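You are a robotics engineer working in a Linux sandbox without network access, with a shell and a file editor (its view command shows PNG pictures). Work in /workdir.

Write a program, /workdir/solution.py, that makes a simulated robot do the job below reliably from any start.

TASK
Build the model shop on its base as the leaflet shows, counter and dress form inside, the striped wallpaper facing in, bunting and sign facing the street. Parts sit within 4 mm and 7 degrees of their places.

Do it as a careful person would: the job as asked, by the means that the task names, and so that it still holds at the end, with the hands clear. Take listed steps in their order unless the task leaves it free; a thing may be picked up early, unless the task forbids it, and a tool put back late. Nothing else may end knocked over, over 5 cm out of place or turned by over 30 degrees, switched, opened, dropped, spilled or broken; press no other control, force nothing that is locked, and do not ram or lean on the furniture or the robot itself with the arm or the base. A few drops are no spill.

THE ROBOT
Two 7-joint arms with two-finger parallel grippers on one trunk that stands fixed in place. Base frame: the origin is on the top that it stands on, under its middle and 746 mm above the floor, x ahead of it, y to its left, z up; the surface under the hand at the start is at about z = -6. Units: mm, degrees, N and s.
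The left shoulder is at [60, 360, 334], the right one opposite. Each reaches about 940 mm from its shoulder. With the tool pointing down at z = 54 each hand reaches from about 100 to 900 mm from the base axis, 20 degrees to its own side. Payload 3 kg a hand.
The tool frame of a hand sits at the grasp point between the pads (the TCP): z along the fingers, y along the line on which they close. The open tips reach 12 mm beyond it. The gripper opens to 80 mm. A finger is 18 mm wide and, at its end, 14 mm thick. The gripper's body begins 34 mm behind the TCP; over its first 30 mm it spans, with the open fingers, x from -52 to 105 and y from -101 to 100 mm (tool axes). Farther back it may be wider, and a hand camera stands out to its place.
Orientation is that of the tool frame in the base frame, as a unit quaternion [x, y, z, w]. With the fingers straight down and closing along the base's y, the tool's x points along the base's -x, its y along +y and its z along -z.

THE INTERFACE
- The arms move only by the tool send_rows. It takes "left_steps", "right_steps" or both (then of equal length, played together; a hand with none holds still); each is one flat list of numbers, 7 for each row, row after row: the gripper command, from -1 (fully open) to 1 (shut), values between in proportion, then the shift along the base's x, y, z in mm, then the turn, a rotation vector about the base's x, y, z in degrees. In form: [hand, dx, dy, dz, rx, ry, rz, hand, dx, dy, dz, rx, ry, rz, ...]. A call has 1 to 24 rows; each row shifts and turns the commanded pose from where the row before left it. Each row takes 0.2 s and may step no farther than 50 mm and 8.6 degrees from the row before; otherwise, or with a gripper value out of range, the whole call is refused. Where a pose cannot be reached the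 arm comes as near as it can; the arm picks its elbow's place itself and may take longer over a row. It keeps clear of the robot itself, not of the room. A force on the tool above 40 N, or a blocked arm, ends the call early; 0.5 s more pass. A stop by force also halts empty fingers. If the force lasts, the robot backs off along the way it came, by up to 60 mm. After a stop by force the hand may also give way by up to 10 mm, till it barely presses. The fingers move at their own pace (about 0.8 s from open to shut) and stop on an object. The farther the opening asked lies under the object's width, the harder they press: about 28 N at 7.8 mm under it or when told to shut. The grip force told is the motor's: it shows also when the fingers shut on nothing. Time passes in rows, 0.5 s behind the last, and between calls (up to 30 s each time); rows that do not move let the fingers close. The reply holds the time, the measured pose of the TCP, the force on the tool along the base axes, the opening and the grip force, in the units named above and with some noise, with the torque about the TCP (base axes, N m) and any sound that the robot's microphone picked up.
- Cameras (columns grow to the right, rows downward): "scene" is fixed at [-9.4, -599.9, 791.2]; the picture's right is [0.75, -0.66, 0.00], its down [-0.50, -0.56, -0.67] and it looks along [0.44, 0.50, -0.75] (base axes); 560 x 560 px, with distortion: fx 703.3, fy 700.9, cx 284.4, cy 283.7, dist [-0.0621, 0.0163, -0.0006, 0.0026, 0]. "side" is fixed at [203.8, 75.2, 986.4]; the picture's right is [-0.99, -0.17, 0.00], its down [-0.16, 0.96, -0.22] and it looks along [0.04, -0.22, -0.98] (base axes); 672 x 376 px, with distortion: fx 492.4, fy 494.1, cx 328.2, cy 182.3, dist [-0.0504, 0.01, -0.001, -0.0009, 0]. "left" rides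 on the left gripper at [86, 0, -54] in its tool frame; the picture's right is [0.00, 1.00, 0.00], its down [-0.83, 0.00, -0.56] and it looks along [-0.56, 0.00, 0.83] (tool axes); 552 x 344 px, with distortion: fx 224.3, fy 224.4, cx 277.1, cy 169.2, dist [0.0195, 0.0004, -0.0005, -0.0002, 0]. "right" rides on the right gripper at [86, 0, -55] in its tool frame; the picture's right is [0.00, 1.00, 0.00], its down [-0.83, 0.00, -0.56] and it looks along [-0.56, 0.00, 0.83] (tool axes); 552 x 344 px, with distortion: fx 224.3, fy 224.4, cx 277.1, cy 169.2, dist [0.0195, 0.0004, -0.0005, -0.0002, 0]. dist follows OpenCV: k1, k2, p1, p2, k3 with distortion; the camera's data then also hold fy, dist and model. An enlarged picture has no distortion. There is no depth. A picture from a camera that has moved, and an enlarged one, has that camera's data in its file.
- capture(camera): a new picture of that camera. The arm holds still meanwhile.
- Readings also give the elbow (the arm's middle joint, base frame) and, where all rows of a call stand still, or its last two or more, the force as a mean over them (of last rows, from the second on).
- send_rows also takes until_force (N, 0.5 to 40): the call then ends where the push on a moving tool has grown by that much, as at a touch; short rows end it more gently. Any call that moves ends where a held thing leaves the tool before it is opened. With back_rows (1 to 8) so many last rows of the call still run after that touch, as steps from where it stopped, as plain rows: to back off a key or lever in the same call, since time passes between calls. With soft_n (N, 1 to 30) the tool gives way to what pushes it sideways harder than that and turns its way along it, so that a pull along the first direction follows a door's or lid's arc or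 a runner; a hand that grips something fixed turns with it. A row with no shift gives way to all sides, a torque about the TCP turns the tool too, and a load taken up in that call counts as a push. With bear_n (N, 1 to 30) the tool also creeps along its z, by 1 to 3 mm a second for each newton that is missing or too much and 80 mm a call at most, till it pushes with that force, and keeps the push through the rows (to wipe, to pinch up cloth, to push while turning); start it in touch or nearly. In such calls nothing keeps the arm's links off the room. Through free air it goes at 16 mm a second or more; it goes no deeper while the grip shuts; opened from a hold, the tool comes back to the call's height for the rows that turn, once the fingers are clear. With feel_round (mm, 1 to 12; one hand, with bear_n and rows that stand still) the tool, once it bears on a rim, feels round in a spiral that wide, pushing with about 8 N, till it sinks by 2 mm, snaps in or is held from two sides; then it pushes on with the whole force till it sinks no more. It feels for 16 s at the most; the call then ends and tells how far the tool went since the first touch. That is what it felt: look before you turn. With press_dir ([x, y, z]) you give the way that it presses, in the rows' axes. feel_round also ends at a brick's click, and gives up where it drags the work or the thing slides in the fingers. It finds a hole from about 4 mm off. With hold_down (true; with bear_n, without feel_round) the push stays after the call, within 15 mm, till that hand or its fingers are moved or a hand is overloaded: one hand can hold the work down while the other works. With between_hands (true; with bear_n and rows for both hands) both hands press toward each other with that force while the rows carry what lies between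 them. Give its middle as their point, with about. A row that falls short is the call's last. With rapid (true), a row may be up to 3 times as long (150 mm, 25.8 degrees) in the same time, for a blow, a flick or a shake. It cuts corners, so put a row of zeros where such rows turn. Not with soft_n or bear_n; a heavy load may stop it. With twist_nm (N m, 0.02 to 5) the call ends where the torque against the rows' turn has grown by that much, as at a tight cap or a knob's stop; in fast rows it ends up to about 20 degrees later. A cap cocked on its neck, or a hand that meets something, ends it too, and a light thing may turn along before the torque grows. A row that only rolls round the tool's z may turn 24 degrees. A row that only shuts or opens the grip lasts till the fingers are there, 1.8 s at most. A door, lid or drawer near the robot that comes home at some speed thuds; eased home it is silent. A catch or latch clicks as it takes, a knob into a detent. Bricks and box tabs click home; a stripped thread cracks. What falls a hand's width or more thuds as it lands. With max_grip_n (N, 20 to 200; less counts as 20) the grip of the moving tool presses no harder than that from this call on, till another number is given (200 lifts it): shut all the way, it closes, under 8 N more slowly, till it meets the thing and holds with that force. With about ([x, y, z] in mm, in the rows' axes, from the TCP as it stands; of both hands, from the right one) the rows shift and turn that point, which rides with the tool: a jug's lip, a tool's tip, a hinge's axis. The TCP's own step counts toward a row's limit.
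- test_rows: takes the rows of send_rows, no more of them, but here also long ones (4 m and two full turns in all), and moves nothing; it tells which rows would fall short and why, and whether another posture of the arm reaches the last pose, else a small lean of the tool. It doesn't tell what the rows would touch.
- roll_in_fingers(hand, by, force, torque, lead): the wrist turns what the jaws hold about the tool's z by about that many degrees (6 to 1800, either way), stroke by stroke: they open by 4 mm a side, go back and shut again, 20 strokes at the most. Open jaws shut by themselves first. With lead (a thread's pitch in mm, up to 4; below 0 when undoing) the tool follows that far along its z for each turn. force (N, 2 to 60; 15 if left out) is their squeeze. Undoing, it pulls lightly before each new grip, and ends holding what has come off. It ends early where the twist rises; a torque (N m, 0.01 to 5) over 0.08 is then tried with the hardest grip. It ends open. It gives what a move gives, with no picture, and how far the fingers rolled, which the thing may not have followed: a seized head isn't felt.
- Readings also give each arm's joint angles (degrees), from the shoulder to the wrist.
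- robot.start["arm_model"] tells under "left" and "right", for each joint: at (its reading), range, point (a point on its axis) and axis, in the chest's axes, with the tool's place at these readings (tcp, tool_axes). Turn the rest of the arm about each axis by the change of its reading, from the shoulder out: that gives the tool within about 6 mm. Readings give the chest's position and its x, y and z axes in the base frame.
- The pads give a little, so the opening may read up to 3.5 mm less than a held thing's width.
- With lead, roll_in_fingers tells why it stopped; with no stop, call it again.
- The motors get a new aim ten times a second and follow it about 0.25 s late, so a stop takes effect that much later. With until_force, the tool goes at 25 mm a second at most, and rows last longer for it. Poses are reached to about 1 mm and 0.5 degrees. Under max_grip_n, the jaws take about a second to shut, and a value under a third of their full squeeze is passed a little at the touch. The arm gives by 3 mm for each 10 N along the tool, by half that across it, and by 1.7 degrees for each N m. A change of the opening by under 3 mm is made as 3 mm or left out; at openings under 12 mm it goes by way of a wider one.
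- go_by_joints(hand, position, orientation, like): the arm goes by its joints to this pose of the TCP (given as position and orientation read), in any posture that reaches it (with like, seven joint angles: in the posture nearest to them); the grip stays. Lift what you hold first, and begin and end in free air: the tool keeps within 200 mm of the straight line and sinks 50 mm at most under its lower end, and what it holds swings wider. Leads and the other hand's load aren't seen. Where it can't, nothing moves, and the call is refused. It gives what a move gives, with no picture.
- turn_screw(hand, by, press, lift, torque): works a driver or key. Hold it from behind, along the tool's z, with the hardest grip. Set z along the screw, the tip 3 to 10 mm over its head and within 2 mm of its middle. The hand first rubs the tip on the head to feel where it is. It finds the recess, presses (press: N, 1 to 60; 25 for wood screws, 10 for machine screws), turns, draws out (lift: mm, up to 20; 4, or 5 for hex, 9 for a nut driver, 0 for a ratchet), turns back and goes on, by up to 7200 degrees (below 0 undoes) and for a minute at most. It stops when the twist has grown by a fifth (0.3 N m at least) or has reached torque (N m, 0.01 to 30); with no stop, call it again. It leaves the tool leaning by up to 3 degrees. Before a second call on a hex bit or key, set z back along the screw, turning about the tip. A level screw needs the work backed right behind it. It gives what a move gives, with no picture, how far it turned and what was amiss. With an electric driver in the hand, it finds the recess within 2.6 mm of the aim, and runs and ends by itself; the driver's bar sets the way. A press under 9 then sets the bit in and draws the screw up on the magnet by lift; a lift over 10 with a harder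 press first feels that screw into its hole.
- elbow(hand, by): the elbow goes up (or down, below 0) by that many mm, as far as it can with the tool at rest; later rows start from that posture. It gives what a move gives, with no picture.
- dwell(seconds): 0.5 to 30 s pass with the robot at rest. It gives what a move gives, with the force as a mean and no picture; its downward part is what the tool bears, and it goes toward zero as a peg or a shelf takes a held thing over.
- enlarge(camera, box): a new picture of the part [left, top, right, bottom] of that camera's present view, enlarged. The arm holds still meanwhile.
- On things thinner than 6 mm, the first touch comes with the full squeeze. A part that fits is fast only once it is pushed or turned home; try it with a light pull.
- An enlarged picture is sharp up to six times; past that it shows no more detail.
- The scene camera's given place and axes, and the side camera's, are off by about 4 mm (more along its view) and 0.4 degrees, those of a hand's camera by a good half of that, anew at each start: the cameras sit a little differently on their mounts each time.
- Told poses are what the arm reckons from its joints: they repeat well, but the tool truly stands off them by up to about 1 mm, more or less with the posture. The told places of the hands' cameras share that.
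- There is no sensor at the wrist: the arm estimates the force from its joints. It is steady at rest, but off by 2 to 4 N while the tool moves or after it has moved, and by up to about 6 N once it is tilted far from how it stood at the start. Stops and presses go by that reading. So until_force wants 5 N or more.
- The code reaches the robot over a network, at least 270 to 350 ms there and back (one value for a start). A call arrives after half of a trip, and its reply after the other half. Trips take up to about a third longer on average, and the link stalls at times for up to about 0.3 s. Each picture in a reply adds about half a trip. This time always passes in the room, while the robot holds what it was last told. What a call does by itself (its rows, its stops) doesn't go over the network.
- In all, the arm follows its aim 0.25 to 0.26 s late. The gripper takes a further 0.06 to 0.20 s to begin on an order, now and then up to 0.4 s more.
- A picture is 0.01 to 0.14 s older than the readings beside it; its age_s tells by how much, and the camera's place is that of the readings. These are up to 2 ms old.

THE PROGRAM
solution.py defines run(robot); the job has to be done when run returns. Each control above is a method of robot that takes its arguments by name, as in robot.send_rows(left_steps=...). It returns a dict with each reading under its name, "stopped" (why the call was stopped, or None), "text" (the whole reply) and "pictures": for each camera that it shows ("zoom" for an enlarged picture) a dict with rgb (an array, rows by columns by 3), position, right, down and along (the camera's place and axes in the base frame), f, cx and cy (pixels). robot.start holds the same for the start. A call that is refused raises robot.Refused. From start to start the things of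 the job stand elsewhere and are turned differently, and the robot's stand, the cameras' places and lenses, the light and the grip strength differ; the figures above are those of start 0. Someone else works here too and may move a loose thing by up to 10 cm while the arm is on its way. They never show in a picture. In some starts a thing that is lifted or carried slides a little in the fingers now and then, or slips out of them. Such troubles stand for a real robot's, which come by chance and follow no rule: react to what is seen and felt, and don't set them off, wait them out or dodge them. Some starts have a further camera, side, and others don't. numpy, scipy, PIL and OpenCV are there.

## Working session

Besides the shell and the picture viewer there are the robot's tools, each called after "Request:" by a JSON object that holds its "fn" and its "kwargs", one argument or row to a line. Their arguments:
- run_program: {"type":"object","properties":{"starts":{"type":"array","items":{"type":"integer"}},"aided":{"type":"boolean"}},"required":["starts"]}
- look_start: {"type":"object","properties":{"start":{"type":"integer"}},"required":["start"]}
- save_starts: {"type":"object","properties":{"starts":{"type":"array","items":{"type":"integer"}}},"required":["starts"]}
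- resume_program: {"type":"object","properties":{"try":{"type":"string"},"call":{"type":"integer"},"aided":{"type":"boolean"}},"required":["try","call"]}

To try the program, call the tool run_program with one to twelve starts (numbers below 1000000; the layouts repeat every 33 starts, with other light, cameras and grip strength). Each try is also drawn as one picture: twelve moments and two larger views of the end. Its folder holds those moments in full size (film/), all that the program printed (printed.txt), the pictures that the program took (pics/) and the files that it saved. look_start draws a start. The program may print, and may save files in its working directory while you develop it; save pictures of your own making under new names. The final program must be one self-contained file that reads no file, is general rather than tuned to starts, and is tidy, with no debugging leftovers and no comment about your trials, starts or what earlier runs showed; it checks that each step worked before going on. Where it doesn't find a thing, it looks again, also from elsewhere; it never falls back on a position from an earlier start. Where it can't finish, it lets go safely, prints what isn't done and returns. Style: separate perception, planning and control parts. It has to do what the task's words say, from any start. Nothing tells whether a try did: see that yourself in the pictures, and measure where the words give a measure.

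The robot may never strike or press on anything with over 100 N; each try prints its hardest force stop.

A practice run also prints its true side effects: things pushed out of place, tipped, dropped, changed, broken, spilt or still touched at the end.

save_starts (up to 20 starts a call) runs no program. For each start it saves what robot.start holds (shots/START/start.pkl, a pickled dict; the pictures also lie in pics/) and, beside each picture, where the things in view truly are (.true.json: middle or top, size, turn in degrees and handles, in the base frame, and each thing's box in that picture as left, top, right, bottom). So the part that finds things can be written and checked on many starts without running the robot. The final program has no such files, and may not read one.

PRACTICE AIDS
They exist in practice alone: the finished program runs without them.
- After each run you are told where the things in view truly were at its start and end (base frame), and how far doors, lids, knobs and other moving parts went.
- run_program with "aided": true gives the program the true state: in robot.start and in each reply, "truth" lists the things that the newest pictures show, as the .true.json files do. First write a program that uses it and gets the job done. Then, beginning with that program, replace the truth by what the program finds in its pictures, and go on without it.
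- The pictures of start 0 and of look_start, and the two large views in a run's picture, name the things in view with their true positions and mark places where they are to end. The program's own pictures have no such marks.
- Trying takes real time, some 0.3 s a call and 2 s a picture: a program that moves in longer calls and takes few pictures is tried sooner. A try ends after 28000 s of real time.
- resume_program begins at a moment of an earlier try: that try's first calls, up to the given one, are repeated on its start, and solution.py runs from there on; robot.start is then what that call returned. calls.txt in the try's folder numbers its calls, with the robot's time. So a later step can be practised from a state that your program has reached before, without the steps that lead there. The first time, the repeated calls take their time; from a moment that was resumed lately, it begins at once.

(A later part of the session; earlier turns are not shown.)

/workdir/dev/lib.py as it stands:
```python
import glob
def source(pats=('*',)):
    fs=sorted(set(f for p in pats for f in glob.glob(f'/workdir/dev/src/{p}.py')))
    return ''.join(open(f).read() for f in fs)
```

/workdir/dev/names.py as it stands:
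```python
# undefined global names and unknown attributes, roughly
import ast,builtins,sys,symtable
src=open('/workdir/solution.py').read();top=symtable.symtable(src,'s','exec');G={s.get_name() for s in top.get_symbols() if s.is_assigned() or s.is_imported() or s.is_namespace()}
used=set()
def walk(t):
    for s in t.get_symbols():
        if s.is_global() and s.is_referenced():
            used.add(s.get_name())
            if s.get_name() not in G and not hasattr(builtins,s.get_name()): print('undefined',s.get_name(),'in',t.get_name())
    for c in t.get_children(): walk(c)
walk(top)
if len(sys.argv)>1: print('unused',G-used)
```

```bash
cd /workdir && wc -l dev/src/* && cat dev/b.sh dev/mk.py && cat dev/src/00_head* dev/src/10_kit* dev/src/20_world*
```

```text
   140 dev/src/00_head.py
   155 dev/src/10_kit.py
   144 dev/src/20_world.py
    56 dev/src/30_picture.py
   234 dev/src/32_edges.py
   252 dev/src/34_find.py
    58 dev/src/36_table.py
    92 dev/src/40_kin.py
   144 dev/src/45_space.py
   422 dev/src/50_plan.py
   136 dev/src/60_rig.py
    69 dev/src/65_motion.py
   231 dev/src/70_eyes.py
   190 dev/src/75_hands.py
   158 dev/src/80_job.py
  2481 total
cd /workdir;python3 dev/mk.py dev/tw.py $* && sed -i 's/^ATTEMPTS = 10/ATTEMPTS = 5/' solution.py; python3 dev/names.py
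# python3 dev/mk.py exp.py  -> solution.py = src + tw + exp ; no args -> clean
import sys,re;sys.path.insert(0,'/workdir/dev')
from lib import source
s=source()
if len(sys.argv)==1:
    s=''.join(l for l in s.splitlines(True) if not l.rstrip().endswith('#DBG'))
    s=re.sub(r'\n+(# =====+\n# )',r'\n\n\n\1',s);s=re.sub(r'\n{4,}','\n\n\n',s).rstrip()+'\n'
for f in sys.argv[1:]: s+='\n'+open(f).read()
compile(s,'s','exec');open('/workdir/solution.py','w').write(s)
"""Builds the model shop on its base, step by step as the leaflet shows.

Sections: geometry, the kit, perception, planning, control, the job.
Lengths are in mm, angles in degrees, poses are 4 x 4 matrices.
"""
import copy
import itertools
from contextlib import suppress
from dataclasses import dataclass, replace
from functools import cache, cached_property

import cv2
import numpy as np
from numpy.linalg import inv as inverse
from scipy import ndimage
from scipy.spatial.transform import Rotation

# =============================================================================
# Geometry
# =============================================================================

UP = np.array([0.0, 0.0, 1.0])


def pose(x=0.0, y=0.0, z=0.0, rx=0.0, ry=0.0, rz=0.0):
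    """Pose from a shift and a rotation vector."""
    T = np.eye(4)
    T[:3, :3] = cv2.Rodrigues(np.radians([rx, ry, rz]))[0]
    T[:3, 3] = x, y, z
    return T


def apply(T, points):
    return np.asarray(points, float) @ T[:3, :3].T + T[:3, 3]


def shifted(T, by):
    out = T.copy()
    out[:3, 3] += by
    return out


def slid(T, x, y, turn):
    """The pose after a shift and a turn on the level."""
    return pose(*(T[:3, 3] + (x, y, 0)), rz=turn) @ shifted(T, -T[:3, 3])


def turn_between(A, B):
    """Rotation vector, in the outer frame, that turns pose A into pose B."""
    return Rotation.from_matrix(B[:3, :3] @ A[:3, :3].T).as_rotvec(degrees=True)


def yaw_of(T):
    return np.degrees(np.arctan2(T[1, 0], T[0, 0]))


def angle_between(a, b):
    return np.degrees(np.arccos(np.clip(unit(a) @ unit(b), -1, 1)))


def norm(v):
    return np.linalg.norm(v, axis=-1)


def unit(v):
    v = np.asarray(v, float)
    return v / np.maximum(norm(v), 1e-9)[..., None]


def dot(a, b):
    return np.einsum("...i,...i->...", a, b)


def first(items):
    return items[0]


def wrap(angle, period=360.0):
    return (angle + period / 2) % period - period / 2


@dataclass
class Boxes:
    """Blocks, given by the poses of their middles and their half sizes."""
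    poses: np.ndarray
    halves: np.ndarray

    @staticmethod
    def spanning(*spans):
        """Blocks from (x0, x1, y0, y1, z0, z1)."""
        ends = np.reshape(spans, (-1, 3, 2)).astype(float)
        poses = np.tile(np.eye(4), (len(ends), 1, 1))
        poses[:, :3, 3] = ends.mean(2)
        return Boxes(poses, np.ptp(ends, axis=2) / 2)

    def __add__(self, other):
        return Boxes(np.concatenate([self.poses, other.poses]), np.concatenate([self.halves, other.halves]))

    def __getitem__(self, chosen):
        return Boxes(self.poses[chosen], self.halves[chosen])

    def moved(self, T):
        return Boxes(T @ self.poses, self.halves)

    def corners(self, spare=0.0):
        offsets = (self.halves[:, None] + spare) * list(itertools.product((-1, 1), repeat=3))
        return (offsets @ self.poses[:, :3, :3].swapaxes(1, 2) + self.poses[:, None, :3, 3]).reshape(-1, 3)

    def local(self, points):
        """Points in the frame of each block: (..., block, 3)."""
        turns, middles = self.poses[:, :3, :3], self.poses[:, :3, 3]
        return np.tensordot(points, turns, (-1, 1)) - np.einsum("bi,bij->bj", middles, turns)

    def distances(self, points):
        return norm(np.maximum(np.abs(self.local(points)) - self.halves, 0))

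    def gaps(self, poses, halves):
        """Least distance from these blocks to each of the given ones; below 0 where they overlap."""
        bound = self.distances(poses[:, :3, 3]) - norm(halves)[:, None]
        theirs, mine = np.nonzero(bound < 40)
        back = self.poses[mine, :3, :3].transpose(0, 2, 1)
        turn = back @ poses[theirs, :3, :3]
        offset = dot(back, (poses[theirs, :3, 3] - self.poses[mine, :3, 3])[:, None])
        own, other = np.broadcast_to(np.eye(3), turn.shape), turn.transpose(0, 2, 1)
        crossed = np.cross(own[:, :, None], other[:, None] + 1e-6).reshape(-1, 9, 3)
        axes = unit(np.concatenate([own, other, crossed], 1))
        apart = (np.abs(dot(axes, offset[:, None])) - dot(np.abs(axes), self.halves[mine, None])
                 - dot(np.abs(axes @ turn), halves[theirs, None]))
        bound[theirs, mine] = np.maximum(bound[theirs, mine], apart.max(1))
        return bound.min(1, initial=1e3)

    def hide(self, eye, points, pad=0.0):
        """Which of the points these blocks, grown by pad, hide from the eye."""
        start, ends, halves = self.local(eye), self.local(points), self.halves + pad
        with np.errstate(divide="ignore", invalid="ignore"):
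            a, b = (-halves - start) / (ends - start), (halves - start) / (ends - start)
        enter, leave = np.minimum(a, b).max(-1), np.maximum(a, b).min(-1)
        return ((enter < leave) & (enter < 1) & (enter > 0)).any(-1)


# =============================================================================
# The kit, at its nominal size
# =============================================================================

TAB = 8.5
HOLE_DEPTH = 9.0
WALL_HEIGHT = 70.0
BASE_HEIGHT = 14.0
RACK_HEIGHT = 14.0


class Shape:
    """A solid of stacked rings: circles (radius, z) or rectangles (half length, half width, z).

    holes are the dark rectangles (x, y, length, width) in its top; hue is that of its paint, in degrees.
    """

    def __init__(self, profile, holes=(), hue=None):
        self.round = len(profile[0]) == 2
        if self.round:
            angles = np.radians(np.arange(0, 360, 15))
            ring = np.c_[np.cos(angles), np.sin(angles)]
            profile = [(r, r, z) for r, z in profile]
        else:
            ring = np.array([(1, 1), (-1, 1), (-1, -1), (1, -1)])
        self.profile, self.holes, self.hue = np.array(profile, float), holes, hue
        self.rings = np.array([np.c_[ring * (hx, hy), np.full(len(ring), z)] for hx, hy, z in profile])
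        self.bottom, self.top = self.profile[[0, -1], 2]
        self.half = self.profile[:, :2].max(0)
        self.flat = self.half[1] < 3


def panel(length, tab_length, height=WALL_HEIGHT):
    tab, half = tab_length / 2, length / 2
    return Shape([(tab, 1.8, 0), (tab, 1.8, TAB), (half, 2, TAB), (half, 2, TAB + height)])


BASE = Shape([(95, 58, -BASE_HEIGHT), (95, 58, 0)], holes=[
    (0, 47, 136, 4), (-73, 22, 4, 30), (73, 22, 4, 30), (-48, -3, 40, 4), (28, -3, 80, 4),
    (-30, 26, 30, 16), (28, 20, 14, 14), (-78, -36, 14, 14), (-18, -36, 14, 14), (78, -38, 14, 14)])
RACK = Shape([(82.5, 105, -RACK_HEIGHT), (82.5, 105, 0)], holes=[
    (0, 90, 136, 4), (0, 45, 80, 4), (-40, 0, 40, 4), (45, 0, 30, 4), (-45, -45, 30, 4), (-35, -90, 50, 4),
    (45, -90, 14, 14)])
ROOF = Shape([(68, 21, 0), (71, 23, 5), (79, 29, 5), (79, 29, 18)], holes=[(-12, -16, 50, 4), (55, 10, 13, 13)])
COUNTER = Shape([(14, 7, 0), (14.9, 7.9, 1), (14.9, 7.9, 27.5), (17, 9, 28.5), (17, 9, 31.5)], hue=172)
CHIMNEY = Shape([(5.5, 5.5, 0), (6.4, 6.4, 1), (6.4, 6.4, 28.5), (8, 8, 29), (8, 8, 32.5)], hue=10)
STAND = Shape([(5.9, 0), (6.9, 1), (6.9, 18), (2.2, 21), (2.2, 41.5), (1, 43.5)], hue=35)
FORM = Shape([(10, 0), (10, 3), (6.5, 14), (9.5, 25), (3, 29), (3, 33)], hue=290)
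POT = Shape([(5.9, 0), (6.9, 1), (6.9, 10), (9.4, 24), (5.5, 24.2), (8.6, 28.5), (2.5, 31.8)], hue=8)
LAMP = Shape([(5.9, 0), (6.9, 1), (6.9, 20.5), (2.6, 26.5), (2.6, 65), (4.9, 65), (7.1, 79), (8.3, 79), (0.6, 85.5)])


@dataclass(eq=False)
class Thing:
    """A thing on the table; its frame lies at its foot, that of a board in its top."""
    name: str
    shape: Shape
    pose: np.ndarray = None
    scale: float = 1.0

    def at(self, x=0.0, y=0.0, z=0.0, yaw=0.0):
        """Pose of a place that is given in this thing's nominal measures."""
        return self.pose @ pose(*np.multiply((x, y, z), self.scale), rz=yaw)

    def box(self):
        (hx, hy), shape = self.shape.half, self.shape
        return Boxes.spanning(self.scale * np.array([-hx, hx, -hy, hy, shape.bottom, shape.top]))

    @property
    def middle(self):
        return apply(self.pose, self.box().poses[0, :3, 3])

    @property
    def tilt(self):
        return angle_between(self.pose[:3, 2], UP)

    def corners(self, spare=0.0):
        return self.box().moved(self.pose).corners(spare)


@dataclass
class Hold:
    """How a part is held: pose is its pose in the tool frame, taken the one at which it was taken up."""
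    hand: str
    pose: np.ndarray
    width: float
    taken: np.ndarray = None


@dataclass(eq=False)
class Part(Thing):
    """A part of the shop.

    seat: x, y and z of its foot on the thing named in support.
    entry: how deep it goes into that thing, or over it.
    turns: the turns about its upright at which it is seated rightly.
    berth: x, y and z of its foot in the rack, if it has a place there.
    sidestep: how far beside its seat, along y, it comes down past its neighbours.
    pads: (x, z, closing direction, width) of the places where the fingers may take it.
    printed: the side, along y, on which a panel bears its stripes, bunting or letters.
    carrier: the name of the thing that it stands in now.
    """
    support: str = "base"
    seat: tuple = ()
    entry: float = HOLE_DEPTH
    turns: tuple = (0,)
    berth: tuple = None
    sidestep: float = 0.0
    pads: tuple = ()
    printed: int = 0
    carrier: str = None
    hold: Hold = None

    def __post_init__(self):
        if self.berth and self.pose is None:
            self.carrier = "rack"

    @property
    def placed(self):
        return self.carrier == self.support

    @property
    def loose(self):
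        return self.pose is not None and not self.hold and not self.carrier


def kit_parts():
    """The parts in the order of the leaflet's steps."""
    def wall(name, shape, seat, turn, berth, offsets=(0,), z=0.0, **more):
        return Part(name, shape, seat=(*seat, z - TAB), entry=TAB, turns=(turn,), berth=(*berth, -TAB),
                    pads=[(offset, shape.top - 14, 90, 4) for offset in offsets], **more)

    def turned(name, shape, seat, height, width, **more):
        return Part(name, shape, seat=seat, turns=tuple(range(0, 360, 15)),
                    pads=[(0, height, direction, width) for direction in range(0, 180, 15)], **more)

    return [
        Part("counter", COUNTER, seat=(-30, 26, -HOLE_DEPTH), turns=(0, 180),
             pads=[(0, 26, 90, 18), (0, 26, 0, 34), (10, 26, 90, 18), (-10, 26, 90, 18)]),
        turned("stand", STAND, (28, 20, -HOLE_DEPTH), 18, 14),
        turned("dress form", FORM, (0, 0, 30), 25, 18, support="stand", entry=13.5),
        wall("long wall", panel(150, 136), (0, 47), 0, (0, 90), (0, -25, 25), printed=-1),
        wall("left wall", panel(44, 30), (-73, 22), -90, (-45, -45), sidestep=-4, printed=1),
        wall("right wall", panel(44, 30), (73, 22), 90, (45, 0), sidestep=-4, printed=1),
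        wall("window", panel(94, 80), (28, -3), 0, (0, 45), (0, -24, 24), sidestep=-4, printed=-1),
        wall("gate", panel(54, 40), (-48, -3), 0, (-40, 0), sidestep=-5, printed=1),
        Part("roof", ROOF, seat=(0, 22, WALL_HEIGHT - 5), entry=5, pads=[(x, 14, 90, 58) for x in (0, -20, 20)]),
        Part("chimney", CHIMNEY, support="roof", seat=(55, 10, ROOF.top - HOLE_DEPTH), turns=(0, 90, 180, 270),
             pads=[(0, 27, 0, 16), (0, 27, 90, 16)]),
        wall("sign", panel(64, 50, 24), (-12, -16), 0, (-35, -90), z=ROOF.top, support="roof", printed=-1),
        turned("lamp", LAMP, (78, -38, -HOLE_DEPTH), 78, 16, berth=(45, -90, -HOLE_DEPTH)),
        turned("left pot", POT, (-78, -36, -HOLE_DEPTH), 23.5, 18),
        turned("middle pot", POT, (-18, -36, -HOLE_DEPTH), 23.5, 18),
    ]

CARD_LEAN = 31.0
NEAREST_LEAFLET = 450.0
CELL = 5
CELLS = np.moveaxis(np.mgrid[0:700:CELL, -750:450:CELL, 0:1][..., 0], 0, -1).astype(float)
ROBOT_FEET = Boxes.spanning((-100, 160, -460, -260, -20, 0), (-100, 160, 260, 460, -20, 0), (-55, 55, -55, 55, -20, 0))
COLUMNS = Boxes.spanning((-100, 115, -415, -305, 0, 400), (-100, 115, 305, 415, 0, 400), (-60, 20, -30, 30, 0, 400))
WALLS = Boxes.spanning((800, 900, -1500, 1500, -50, 1500), (150, 900, 500, 900, -50, 1500),
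                       (-1000, 150, 522, 900, -50, 1500), (-1000, -260, -1500, 1500, -50, 1500))
WORK_MIDDLE = np.array([350.0, -150.0])


def at_cells(values, points):
    """Of values for the CELLS, those under the points."""
    rows, columns = np.moveaxis(np.int32((points[..., :2] - CELLS[0, 0, :2]) / CELL + 0.5), -1, 0)
    return values[rows.clip(0, len(values) - 1), columns.clip(0, len(values.T) - 1)]


def backdrop(bands):
    """The leaflets, which lean back from their feet at (x, from y, to y), and the walls beyond."""
    boxes = WALLS
    for x, low, high in bands:
        boxes += Boxes.spanning((0, 200, low, high, -50, 315)).moved(pose(x, ry=CARD_LEAN))
    return boxes


def blocks(things):
    """Blocks for those of the things whose poses are known."""
    return sum((thing.box().moved(thing.pose) for thing in things if thing.pose is not None), Boxes.spanning())


@dataclass
class Goal:
    """A place for a part: in the frame of its support or, with none, on the bare table."""
    support: Thing
    place: np.ndarray
    turns: tuple
    entry: float = 0.0
    sidestep: float = 0.0

    def pose(self, turn):
        return (self.support.pose if self.support else np.eye(4)) @ self.place @ pose(rz=turn)


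class World:
    """What is known of the table and of the things on it.

    strays: blocks for low things that are not of the kit; room: the bare table round each of the CELLS.
    """

    def __init__(self):
        self.table = -6.0
        self.backdrop = backdrop([(470, -1500, 1500)])
        self.strays, self.room = Boxes.spanning(), np.full(CELLS.shape[:2], np.inf)
        self.base, self.rack = Thing("base", BASE), Thing("rack", RACK)
        self.parts = kit_parts()
        self.things = {thing.name: thing for thing in [self.base, self.rack, *self.parts]}

    def set_scale(self, scale):
        for thing in self.things.values():
            thing.scale = scale

    def seat(self, part):
        """Where the part belongs."""
        return Goal(self.things[part.support], pose(*np.multiply(part.seat, part.scale)), part.turns,
                    part.entry * part.scale, part.sidestep)

    def berth(self, part):
        return Goal(self.rack, pose(*np.multiply(part.berth, part.scale)),
                    part.turns if part.shape.round else (0, 180), part.entry * part.scale)

    def sockets(self, part):
        goals = [self.seat(part)] + ([self.berth(part)] if part.berth else [])
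        return [goal for goal in goals if goal.support.pose is not None]

    def seated_pose(self, part):
        return self.seat(part).pose(part.turns[0])

    def riders(self, thing):
        """The parts that stand in or on this thing."""
        near = [part for part in self.parts if part.carrier == thing.name]
        return near + [rider for part in near for rider in self.riders(part)]

    def board_under(self, thing):
        """The base, rack or roof that a thing stands in, or else the thing itself."""
        while isinstance(thing, Part) and thing.carrier and thing.shape is not ROOF:
            thing = self.things[thing.carrier]
        return thing

    def held(self, hand):
        return next((part for part in self.parts if part.hold and part.hold.hand == hand), None)

    def offset(self, rider, thing):
        """A rider's pose in the frame of the thing; until the rack is found, its riders are as they were packed."""
        return self.berth(rider).place if thing.pose is None else inverse(thing.pose) @ rider.pose

    def move(self, thing, T):
        """Give a thing a new pose, and take its riders along."""
        for part in self.riders(thing):
            part.pose = T @ self.offset(part, thing)
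        thing.pose = T

    def lodge(self, part, T):
        """Note that a part was seen at this pose: in one of its sockets, or loose."""
        part.carrier = None
        for goal in self.sockets(part):
            home = min(map(goal.pose, goal.turns), key=lambda home: norm(turn_between(home, T)))
            if norm((home - T)[:3, 3]) < 3 and norm(turn_between(home, T)[:3 - part.shape.round]) < 6:
                part.carrier, T = goal.support.name, home
        self.move(part, T)

    def imagined(self):
        """A copy in which things may be moved about."""
        return copy.deepcopy(self, {id(thing.shape): thing.shape for thing in self.things.values()})

    def boards(self, without=None):
        return blocks(board for board in (self.base, self.rack) if board is not without)

    def blockers(self, thing):
        """What may hide this thing."""
        return blocks(part for part in self.parts if part is not thing) + self.boards(thing).moved(pose(z=-0.5))

    def floor(self):
        """What the finger tips may come close to."""
        return Boxes.spanning((-1000, 1000, -1500, 1500, self.table - 100, self.table)) + ROBOT_FEET + self.boards()

    def clutter(self, without=()):
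        return self.backdrop + self.strays + blocks(part for part in self.parts if part not in without)

    def others(self, thing=None):
        """Blocks for all that is known of the kit, but for this thing and its riders."""
        own = [thing, *self.riders(thing)] if thing else []
        return blocks(other for other in self.things.values() if other not in own)

    def relief(self, thing):
        """For each of the CELLS, the height on which a thing would come to rest there."""
        heights = np.full(CELLS.shape[:2], self.table)
        for corners in self.others(thing).corners().reshape(-1, 8, 3) if isinstance(thing, Part) else ():
            hull = cv2.convexHull(np.int32(np.round((corners - CELLS[0, 0]) / CELL))[:, 1::-1].copy())
            heights = np.maximum(heights, cv2.fillConvexPoly(heights.copy(), hull, corners[:, 2].max()))
        return heights

    def room_at(self, points):
        return at_cells(self.room, points)
```

```bash
cd /workdir && cat dev/src/75_hands*
```

```text
TOUCH = 6.0
PUSH = 12.0
SEATED = 2.5
# Where a part is tried on its hole, one after the other: the arm finds its aim to half a millimetre only.
POKES = [0.3 * np.sqrt(max(k - 1, 0)) * np.array([np.cos(2.4 * k), np.sin(2.4 * k)]) for k in range(20)]


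def require_grip(part, grip):
    slip = part.hold.pose @ grip
    if norm(slip[:3, 3]) > 6 or norm(turn_between(np.eye(4), slip)) > 6:
        raise Trouble(f"the {part.name} has slid in the fingers")


class Hands:
    """Takes parts up, puts them down and slides things over the table."""

    def __init__(self, rig, world, planner, mover, eyes):
        self.rig, self.world, self.planner, self.mover, self.eyes = rig, world, planner, mover, eyes
        self.way_out, self.access = {}, None

    def arrive(self, access):
        self.access = access
        self.mover.park(OTHER[access.hand], access.rest)
        self.mover.go(access.hand, access.above)
        self.way_out[access.hand] = self.rig.aim[access.hand]

    def withdraw(self):
        """Take a hand that is at the work back, the way it came."""
        while self.way_out:
            hand, above = self.way_out.popitem()
            start = self.rig.aim[hand]
            way = (above - start)[:3, 3]
            self.rig.move(hand, shifted(start, unit(way) * min(norm(way), 15)), step=4)
            self.rig.move(hand, shifted(start, way), step=20)
            self.mover.check_load(hand)

    def let_go(self, hand, width):
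        self.rig.set_opening(hand, width + RELEASE_SPARE)
        if part := self.world.held(hand):
            part.hold = None

    def approach(self, part, plan):
        """Bring the fingers down to a part, looking at it on the way."""
        rig, hand = self.rig, plan.pick.hand
        rig.set_opening(hand, plan.width + plan.spare)
        self.arrive(plan.pick)
        rig.require_reach(hand, part.pose @ plan.grip)
        pictures = [self.eyes.sight(hand, part, WIDE)]
        for height in (40, 0):
            if rig.move(hand, shifted(part.pose @ plan.grip, unit(plan.pick.lift) * height), 20, None if height else 8):
                raise Lost(part)
            if part.carrier:
                pictures.append(rig.look(hand, part.corners(6)))
            pictures.append(self.eyes.sight(hand, part, WIDE[1:], pictures[-1:]))
        rig.move(hand, part.pose @ plan.grip, step=2)

    def touch_down(self, hand):
        self.rig.move(hand, shifted(self.rig.aim[hand], -10 * UP), 1, TOUCH)

    def shut(self, part, plan):
        """Close the fingers on a part; gives how it is then held."""
        hand = plan.pick.hand
        width = self.rig.set_opening(hand, 0)
        note("shut", width, plan.width, self.rig.force(hand))  #DBG
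        if not max(plan.width - 5, EMPTY_WIDTH) < width < plan.width + 2:
            self.let_go(hand, max(width, plan.width))
            raise Lost(part)
        return Hold(hand, inverse(self.rig.pose(hand)) @ part.pose, plan.width, part.pose)

    def pick(self, part, plan):
        self.approach(part, plan)
        if part.shape.flat and abs(part.pose[2, 1]) > 0.99:
            self.touch_down(plan.pick.hand)
        part.hold, part.carrier = self.shut(part, plan), None
        note("lift")  #DBG
        self.withdraw()

    def hand_over(self, part, plan):
        """Let the other hand take a held part."""
        rig, giver, taker, before = self.rig, part.hold.hand, plan.pick.hand, copy.copy(part.hold)
        rig.set_opening(taker, plan.width + PICK_SPARE)
        self.mover.park(taker)
        self.mover.rise(giver, 240)
        self.mover.go(giver, plan.pick.rest)
        self.eyes.inspect(part, swings=sorted(range(-90, 91, 15), key=abs) if part.shape.flat else (0, -15, 15, -30, 30))
        require_grip(part, inverse(before.pose))
        self.arrive(plan.pick)
        rig.require_reach(taker, part.pose @ plan.grip)
        for back in (70, 30, 0):
            if rig.move(taker, part.pose @ plan.grip @ pose(z=-back), 5, 8):
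                raise Trouble(f"the {taker} hand meets the {part.name} too early")
            self.mover.check_load(giver)
            self.eyes.refit_hold(part, rig.pose(giver), rig.look(taker, part.corners(12)), (1, 1, 1, 1, 3, 1), WIDE)
        rig.move(taker, part.pose @ plan.grip, 2, 8)
        part.hold = replace(self.shut(part, plan), taken=np.eye(4))
        self.let_go(giver, before.width)
        self.way_out = {giver: rig.aim[giver] @ pose(z=-STANDOFF)}
        self.withdraw()

    def put(self, part, plan):
        """Lower a held part onto its goal, and let it go once it is home."""
        rig, hand, goal = self.rig, plan.place.hand, plan.goal
        board = goal.support and self.world.board_under(goal.support)

        def tool_at(height, beside=(0, 0)):
            return goal.pose(0) @ pose(*beside, height, rz=plan.turn) @ inverse(part.hold.pose)

        def height():
            self.mover.check_load(hand)
            return (part.pose - goal.pose(0))[2, 3]

        def look(reaches, from_side=False):
            picture = self.eyes.check_hold(part, reaches)
            if board:
                self.eyes.sight(hand, board, reaches, [picture])
            if from_side:
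                self.eyes.inspect(part, board)
            require_grip(part, plan.grip)

        blind = not part.shape.flat and blindness(tool_at(0), goal.pose(0), self.planner.surroundings(part)[0])
        self.arrive(plan.place)
        look(WIDE, from_side=not board)
        rig.require_reach(hand, tool_at(0))
        rig.move(hand, tool_at(height(), (0, goal.sidestep)))
        self.way_out[hand] = tool_at(height())
        for gap, step in ((25, 5), (5, 2.5)):
            if rig.move(hand, tool_at(goal.entry + gap, (0, goal.sidestep)), step, 8):
                note("blocked at", height())  #DBG
                raise Blocked(part)
        for count, beside in enumerate(POKES if board else POKES[:1]):
            if count:
                rig.move(hand, shifted(rig.aim[hand], (goal.entry + 3 - height()) * UP), 2.5)
            if count % 5 == 3 or not count:
                look(NARROW, from_side=count or blind and board)
            if not count and board: EXPERIMENT(self, part, plan, tool_at, height, look)  #DBG
            rig.move(hand, tool_at(goal.entry + 3, beside), 2, 8)
            rig.move(hand, tool_at(-4, beside), 1, TOUCH)
            note("pushed", count, TOUCH, height(), (inverse(goal.pose(0)) @ part.pose)[:2, 3])  #DBG
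            if 1 < height() < goal.entry - SEATED:
                rig.move(hand, shifted(rig.aim[hand], -(height() + 5) * UP), 1.2, PUSH)
                note("pushed", count, PUSH, height(), (inverse(goal.pose(0)) @ part.pose)[:2, 3])  #DBG
            if height() < SEATED:
                break
        if abs(height()) > SEATED * (1 if board else 2):
            raise Blocked(part)
        if isinstance(board, Part):
            self.centre(hand, board)
        self.let_go(hand, plan.width)
        part.pose, part.carrier = goal.pose(plan.turn), goal.support and goal.support.name
        self.withdraw()
        self.eyes.sight(hand, part, WIDE)
        self.eyes.confirm(part, [rig.look(hand, part.corners(8))])

    def lay_down(self, part, access):
        hand, width = access.hand, part.hold.width
        self.arrive(access)
        self.rig.require_reach(hand, access.target)
        if not self.rig.move(hand, shifted(access.target, 10 * UP), 5, 8):
            self.rig.move(hand, shifted(access.target, -4 * UP), 1.5, TOUCH)
        self.mover.check_load(hand)
        self.let_go(hand, width)
        self.withdraw()

    def centre(self, hand, roof):
        """Draw the roof back over its seat by the part in hand, since the walls sway in their slots."""
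        seat = self.world.seated_pose(roof)
        home = slid(roof.pose, *(seat - roof.pose)[:2, 3], turn_between(roof.pose, seat)[2])
        note("centre", (home - roof.pose)[:2, 3], turn_between(roof.pose, home)[2])  #DBG
        self.rig.move(hand, home @ inverse(roof.pose) @ self.rig.aim[hand], 1, TOUCH)
        self.world.move(roof, home)

    def slide(self, slide, plan, handle=None):
        """Draw a thing along its way, by a handle or else with the finger tips pressed on its top."""
        rig, hand, thing = self.rig, plan.pick.hand, slide.thing
        self.approach(handle or thing, plan)
        if handle:
            self.shut(handle, plan)
        else:
            self.touch_down(hand)
        start = rig.aim[hand]
        lift = (self.way_out[hand] - start)[2, 3] * UP
        for T in slide.way[1:]:
            if rig.move(hand, T @ inverse(slide.way[0]) @ start, 5, touch=handle and 20, bear=None if handle else 7):
                break
        self.world.move(thing, shifted(rig.aim[hand], (start - rig.aim[hand])[2, 3] * UP) @ inverse(start) @ thing.pose)
        self.let_go(hand, plan.width)
        self.way_out[hand] = shifted(rig.aim[hand], lift)
        self.withdraw()
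```

```bash
cd /workdir && cat dev/src/80_job*
```

```text
# =============================================================================
# The job
# =============================================================================

ATTEMPTS = 10
AWKWARD = 9.0


class Builder:
    def __init__(self, robot):
        self.rig, self.world = Rig(robot), World()
        self.planner = Planner(self.world)
        self.mover = Mover(self.rig, self.world)
        self.eyes = Eyes(self.rig, self.world, self.planner, self.mover)
        self.hands = Hands(self.rig, self.world, self.planner, self.mover, self.eyes)

    def build(self):
        """Take the leaflet's steps in their order."""
        for hand in OTHER:
            self.mover.rise(hand, 380)
        self.insist(self.eyes.survey)
        for part in self.world.parts:
            if part.shape is ROOF:
                self.insist(self.check, part)
            self.insist(self.fit, part)
            if part.shape is COUNTER:
                self.insist(self.make_room, part)
        self.insist(self.check)

    def finish(self):
        """Set down what a hand still holds, and take the hands clear."""
        for part in self.world.parts:
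            with suppress(Trouble):
                self.insist(self.put_away, part)
        for hand in OTHER:
            with suppress(Trouble):
                self.mover.park(hand)

    def insist(self, step, *arguments):
        """Take a step again and again, each time after seeing what stood in its way."""
        trouble = None
        for _ in range(ATTEMPTS):
            try:
                self.hands.withdraw()
                if isinstance(trouble, Lost) and not getattr(trouble.thing, "hold", None):
                    self.eyes.search(trouble.thing)
                if isinstance(trouble, Blocked):
                    self.eyes.inspect(trouble.part)
                step(*arguments)
                return
            except Trouble as caught:
                note("TROUBLE", caught)  #DBG
                trouble, access, self.hands.access = caught, self.hands.access, None
                if access and not isinstance(trouble, Dropped):
                    self.planner.mishaps.append((access.hand, access.target))
        raise trouble

    def choose(self, plans, part):
        if not plans:
            raise Trouble(f"no hand has a way to move the {part.name}")
        return plans[0]

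    def carry(self, part, plans):
        plan = self.choose(plans, part)
        note("====", part.name, plan.place.hand, plan.cost, "lean", np.degrees(np.arcsin(-plan.grip[2, 0])), "to", plan.goal.support and plan.goal.support.name)  #DBG
        if not part.hold:
            self.hands.pick(part, plan)
        HOOK("carry", self, part, plan)  #DBG
        self.hands.put(part, plan)

    def slide(self, slide, handle=None):
        thing = slide.thing
        swept = Boxes(slide.way @ thing.box().poses, np.repeat(thing.box().halves, len(slide.way), 0))
        for part in slide.blockers:
            self.carry(part, self.planner.set_aside(part, swept))
        slide.blockers = []
        note("==== slide", thing.name, (slide.way[-1] - slide.way[0])[:2, 3], turn_between(slide.way[0], slide.way[-1])[2])  #DBG
        self.hands.slide(slide, self.choose(self.planner.pulls(slide, handle), thing), handle)
        self.eyes.search(thing)

    def stopovers(self, part):
        """Ways to set a part down where it can be taken anew."""
        return self.planner.plans(part, self.world.berth(part)) if part.berth else self.planner.set_aside(part)

    def fit(self, part):
        """Seat a part: by way of a better place, or of the other hand, where it has to be taken differently."""
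        bettered = False
        for _ in range(8):
            if part.placed:
                return
            plans = self.planner.plans(part, self.world.seat(part))
            awkward = not plans or plans[0].cost > AWKWARD and not part.carrier
            if awkward and (part.hold or not bettered) and (ways := self.stopovers(part)):
                self.carry(part, ways)
                bettered = True
            elif plans:
                self.carry(part, plans)
            elif part.hold:
                self.regrip(part)
            else:
                self.rescue(part)
        raise Trouble(f"the {part.name} does not get to its seat")

    def regrip(self, part):
        """Get a part out of a grip in which it cannot be stood up."""
        plans = self.planner.handovers(part)
        if plans and plans[0].cost < 2 * AWKWARD:
            note("==== handover", part.name, plans[0].pick.hand, plans[0].cost)  #DBG
            self.hands.hand_over(part, plans[0])
        else:
            note("==== rescue-lay", part.name)  #DBG
            self.hands.lay_down(part, self.choose(self.planner.lay_downs(part), part))
            self.eyes.search(part)

    def rescue(self, part):
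        """Take up a part that cannot be taken as it should be, or else draw it free."""
        if (part.tilt > 3 or part.shape is not ROOF) and (plans := self.planner.rescues(part)):
            note("==== rescue", part.name, plans[0].pick.hand, plans[0].cost, plans[0].width, plans[0].grip[:3, 3].round())  #DBG
            self.hands.pick(part, plans[0])
        elif part.loose and (slide := self.planner.freeing_slide(part)):
            self.slide(slide)
        else:
            note("NOWAY")  #DBG
            raise Lost(part)

    def check(self, next_part=None):
        """See that the parts before the next one are still seated, and seat again any that were found not to be."""
        for part in itertools.takewhile(lambda part: part is not next_part, self.world.parts):
            self.fit(part)
        self.eyes.review()

    def put_away(self, part):
        if part.hold and (ways := self.stopovers(part)):
            self.carry(part, ways)
        elif part.hold:
            self.hands.lay_down(part, self.choose(self.planner.lay_downs(part), part))

    def make_room(self, handle):
        """Slide the base to where all seats are in reach, and clear away parts that the shop would hem in."""
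        if slide := self.planner.base_slide(handle):
            self.slide(slide, handle)
        for part in self.planner.hemmed_in():
            if ways := self.planner.set_aside(part):
                self.carry(part, ways)


def run(robot):
    robot = Spy(robot)  #DBG
    builder = Builder(robot)
    try:
        builder.build()
    except Trouble as trouble:
        HOOK("stuck", builder.eyes, [])  #DBG
        missing = ", ".join(part.name for part in builder.world.parts if not part.placed)
        print(f"Not done, since {trouble}. Not seated: {missing or 'none that is known of'}.")
    report(builder, robot)  #DBG
    builder.finish()
```

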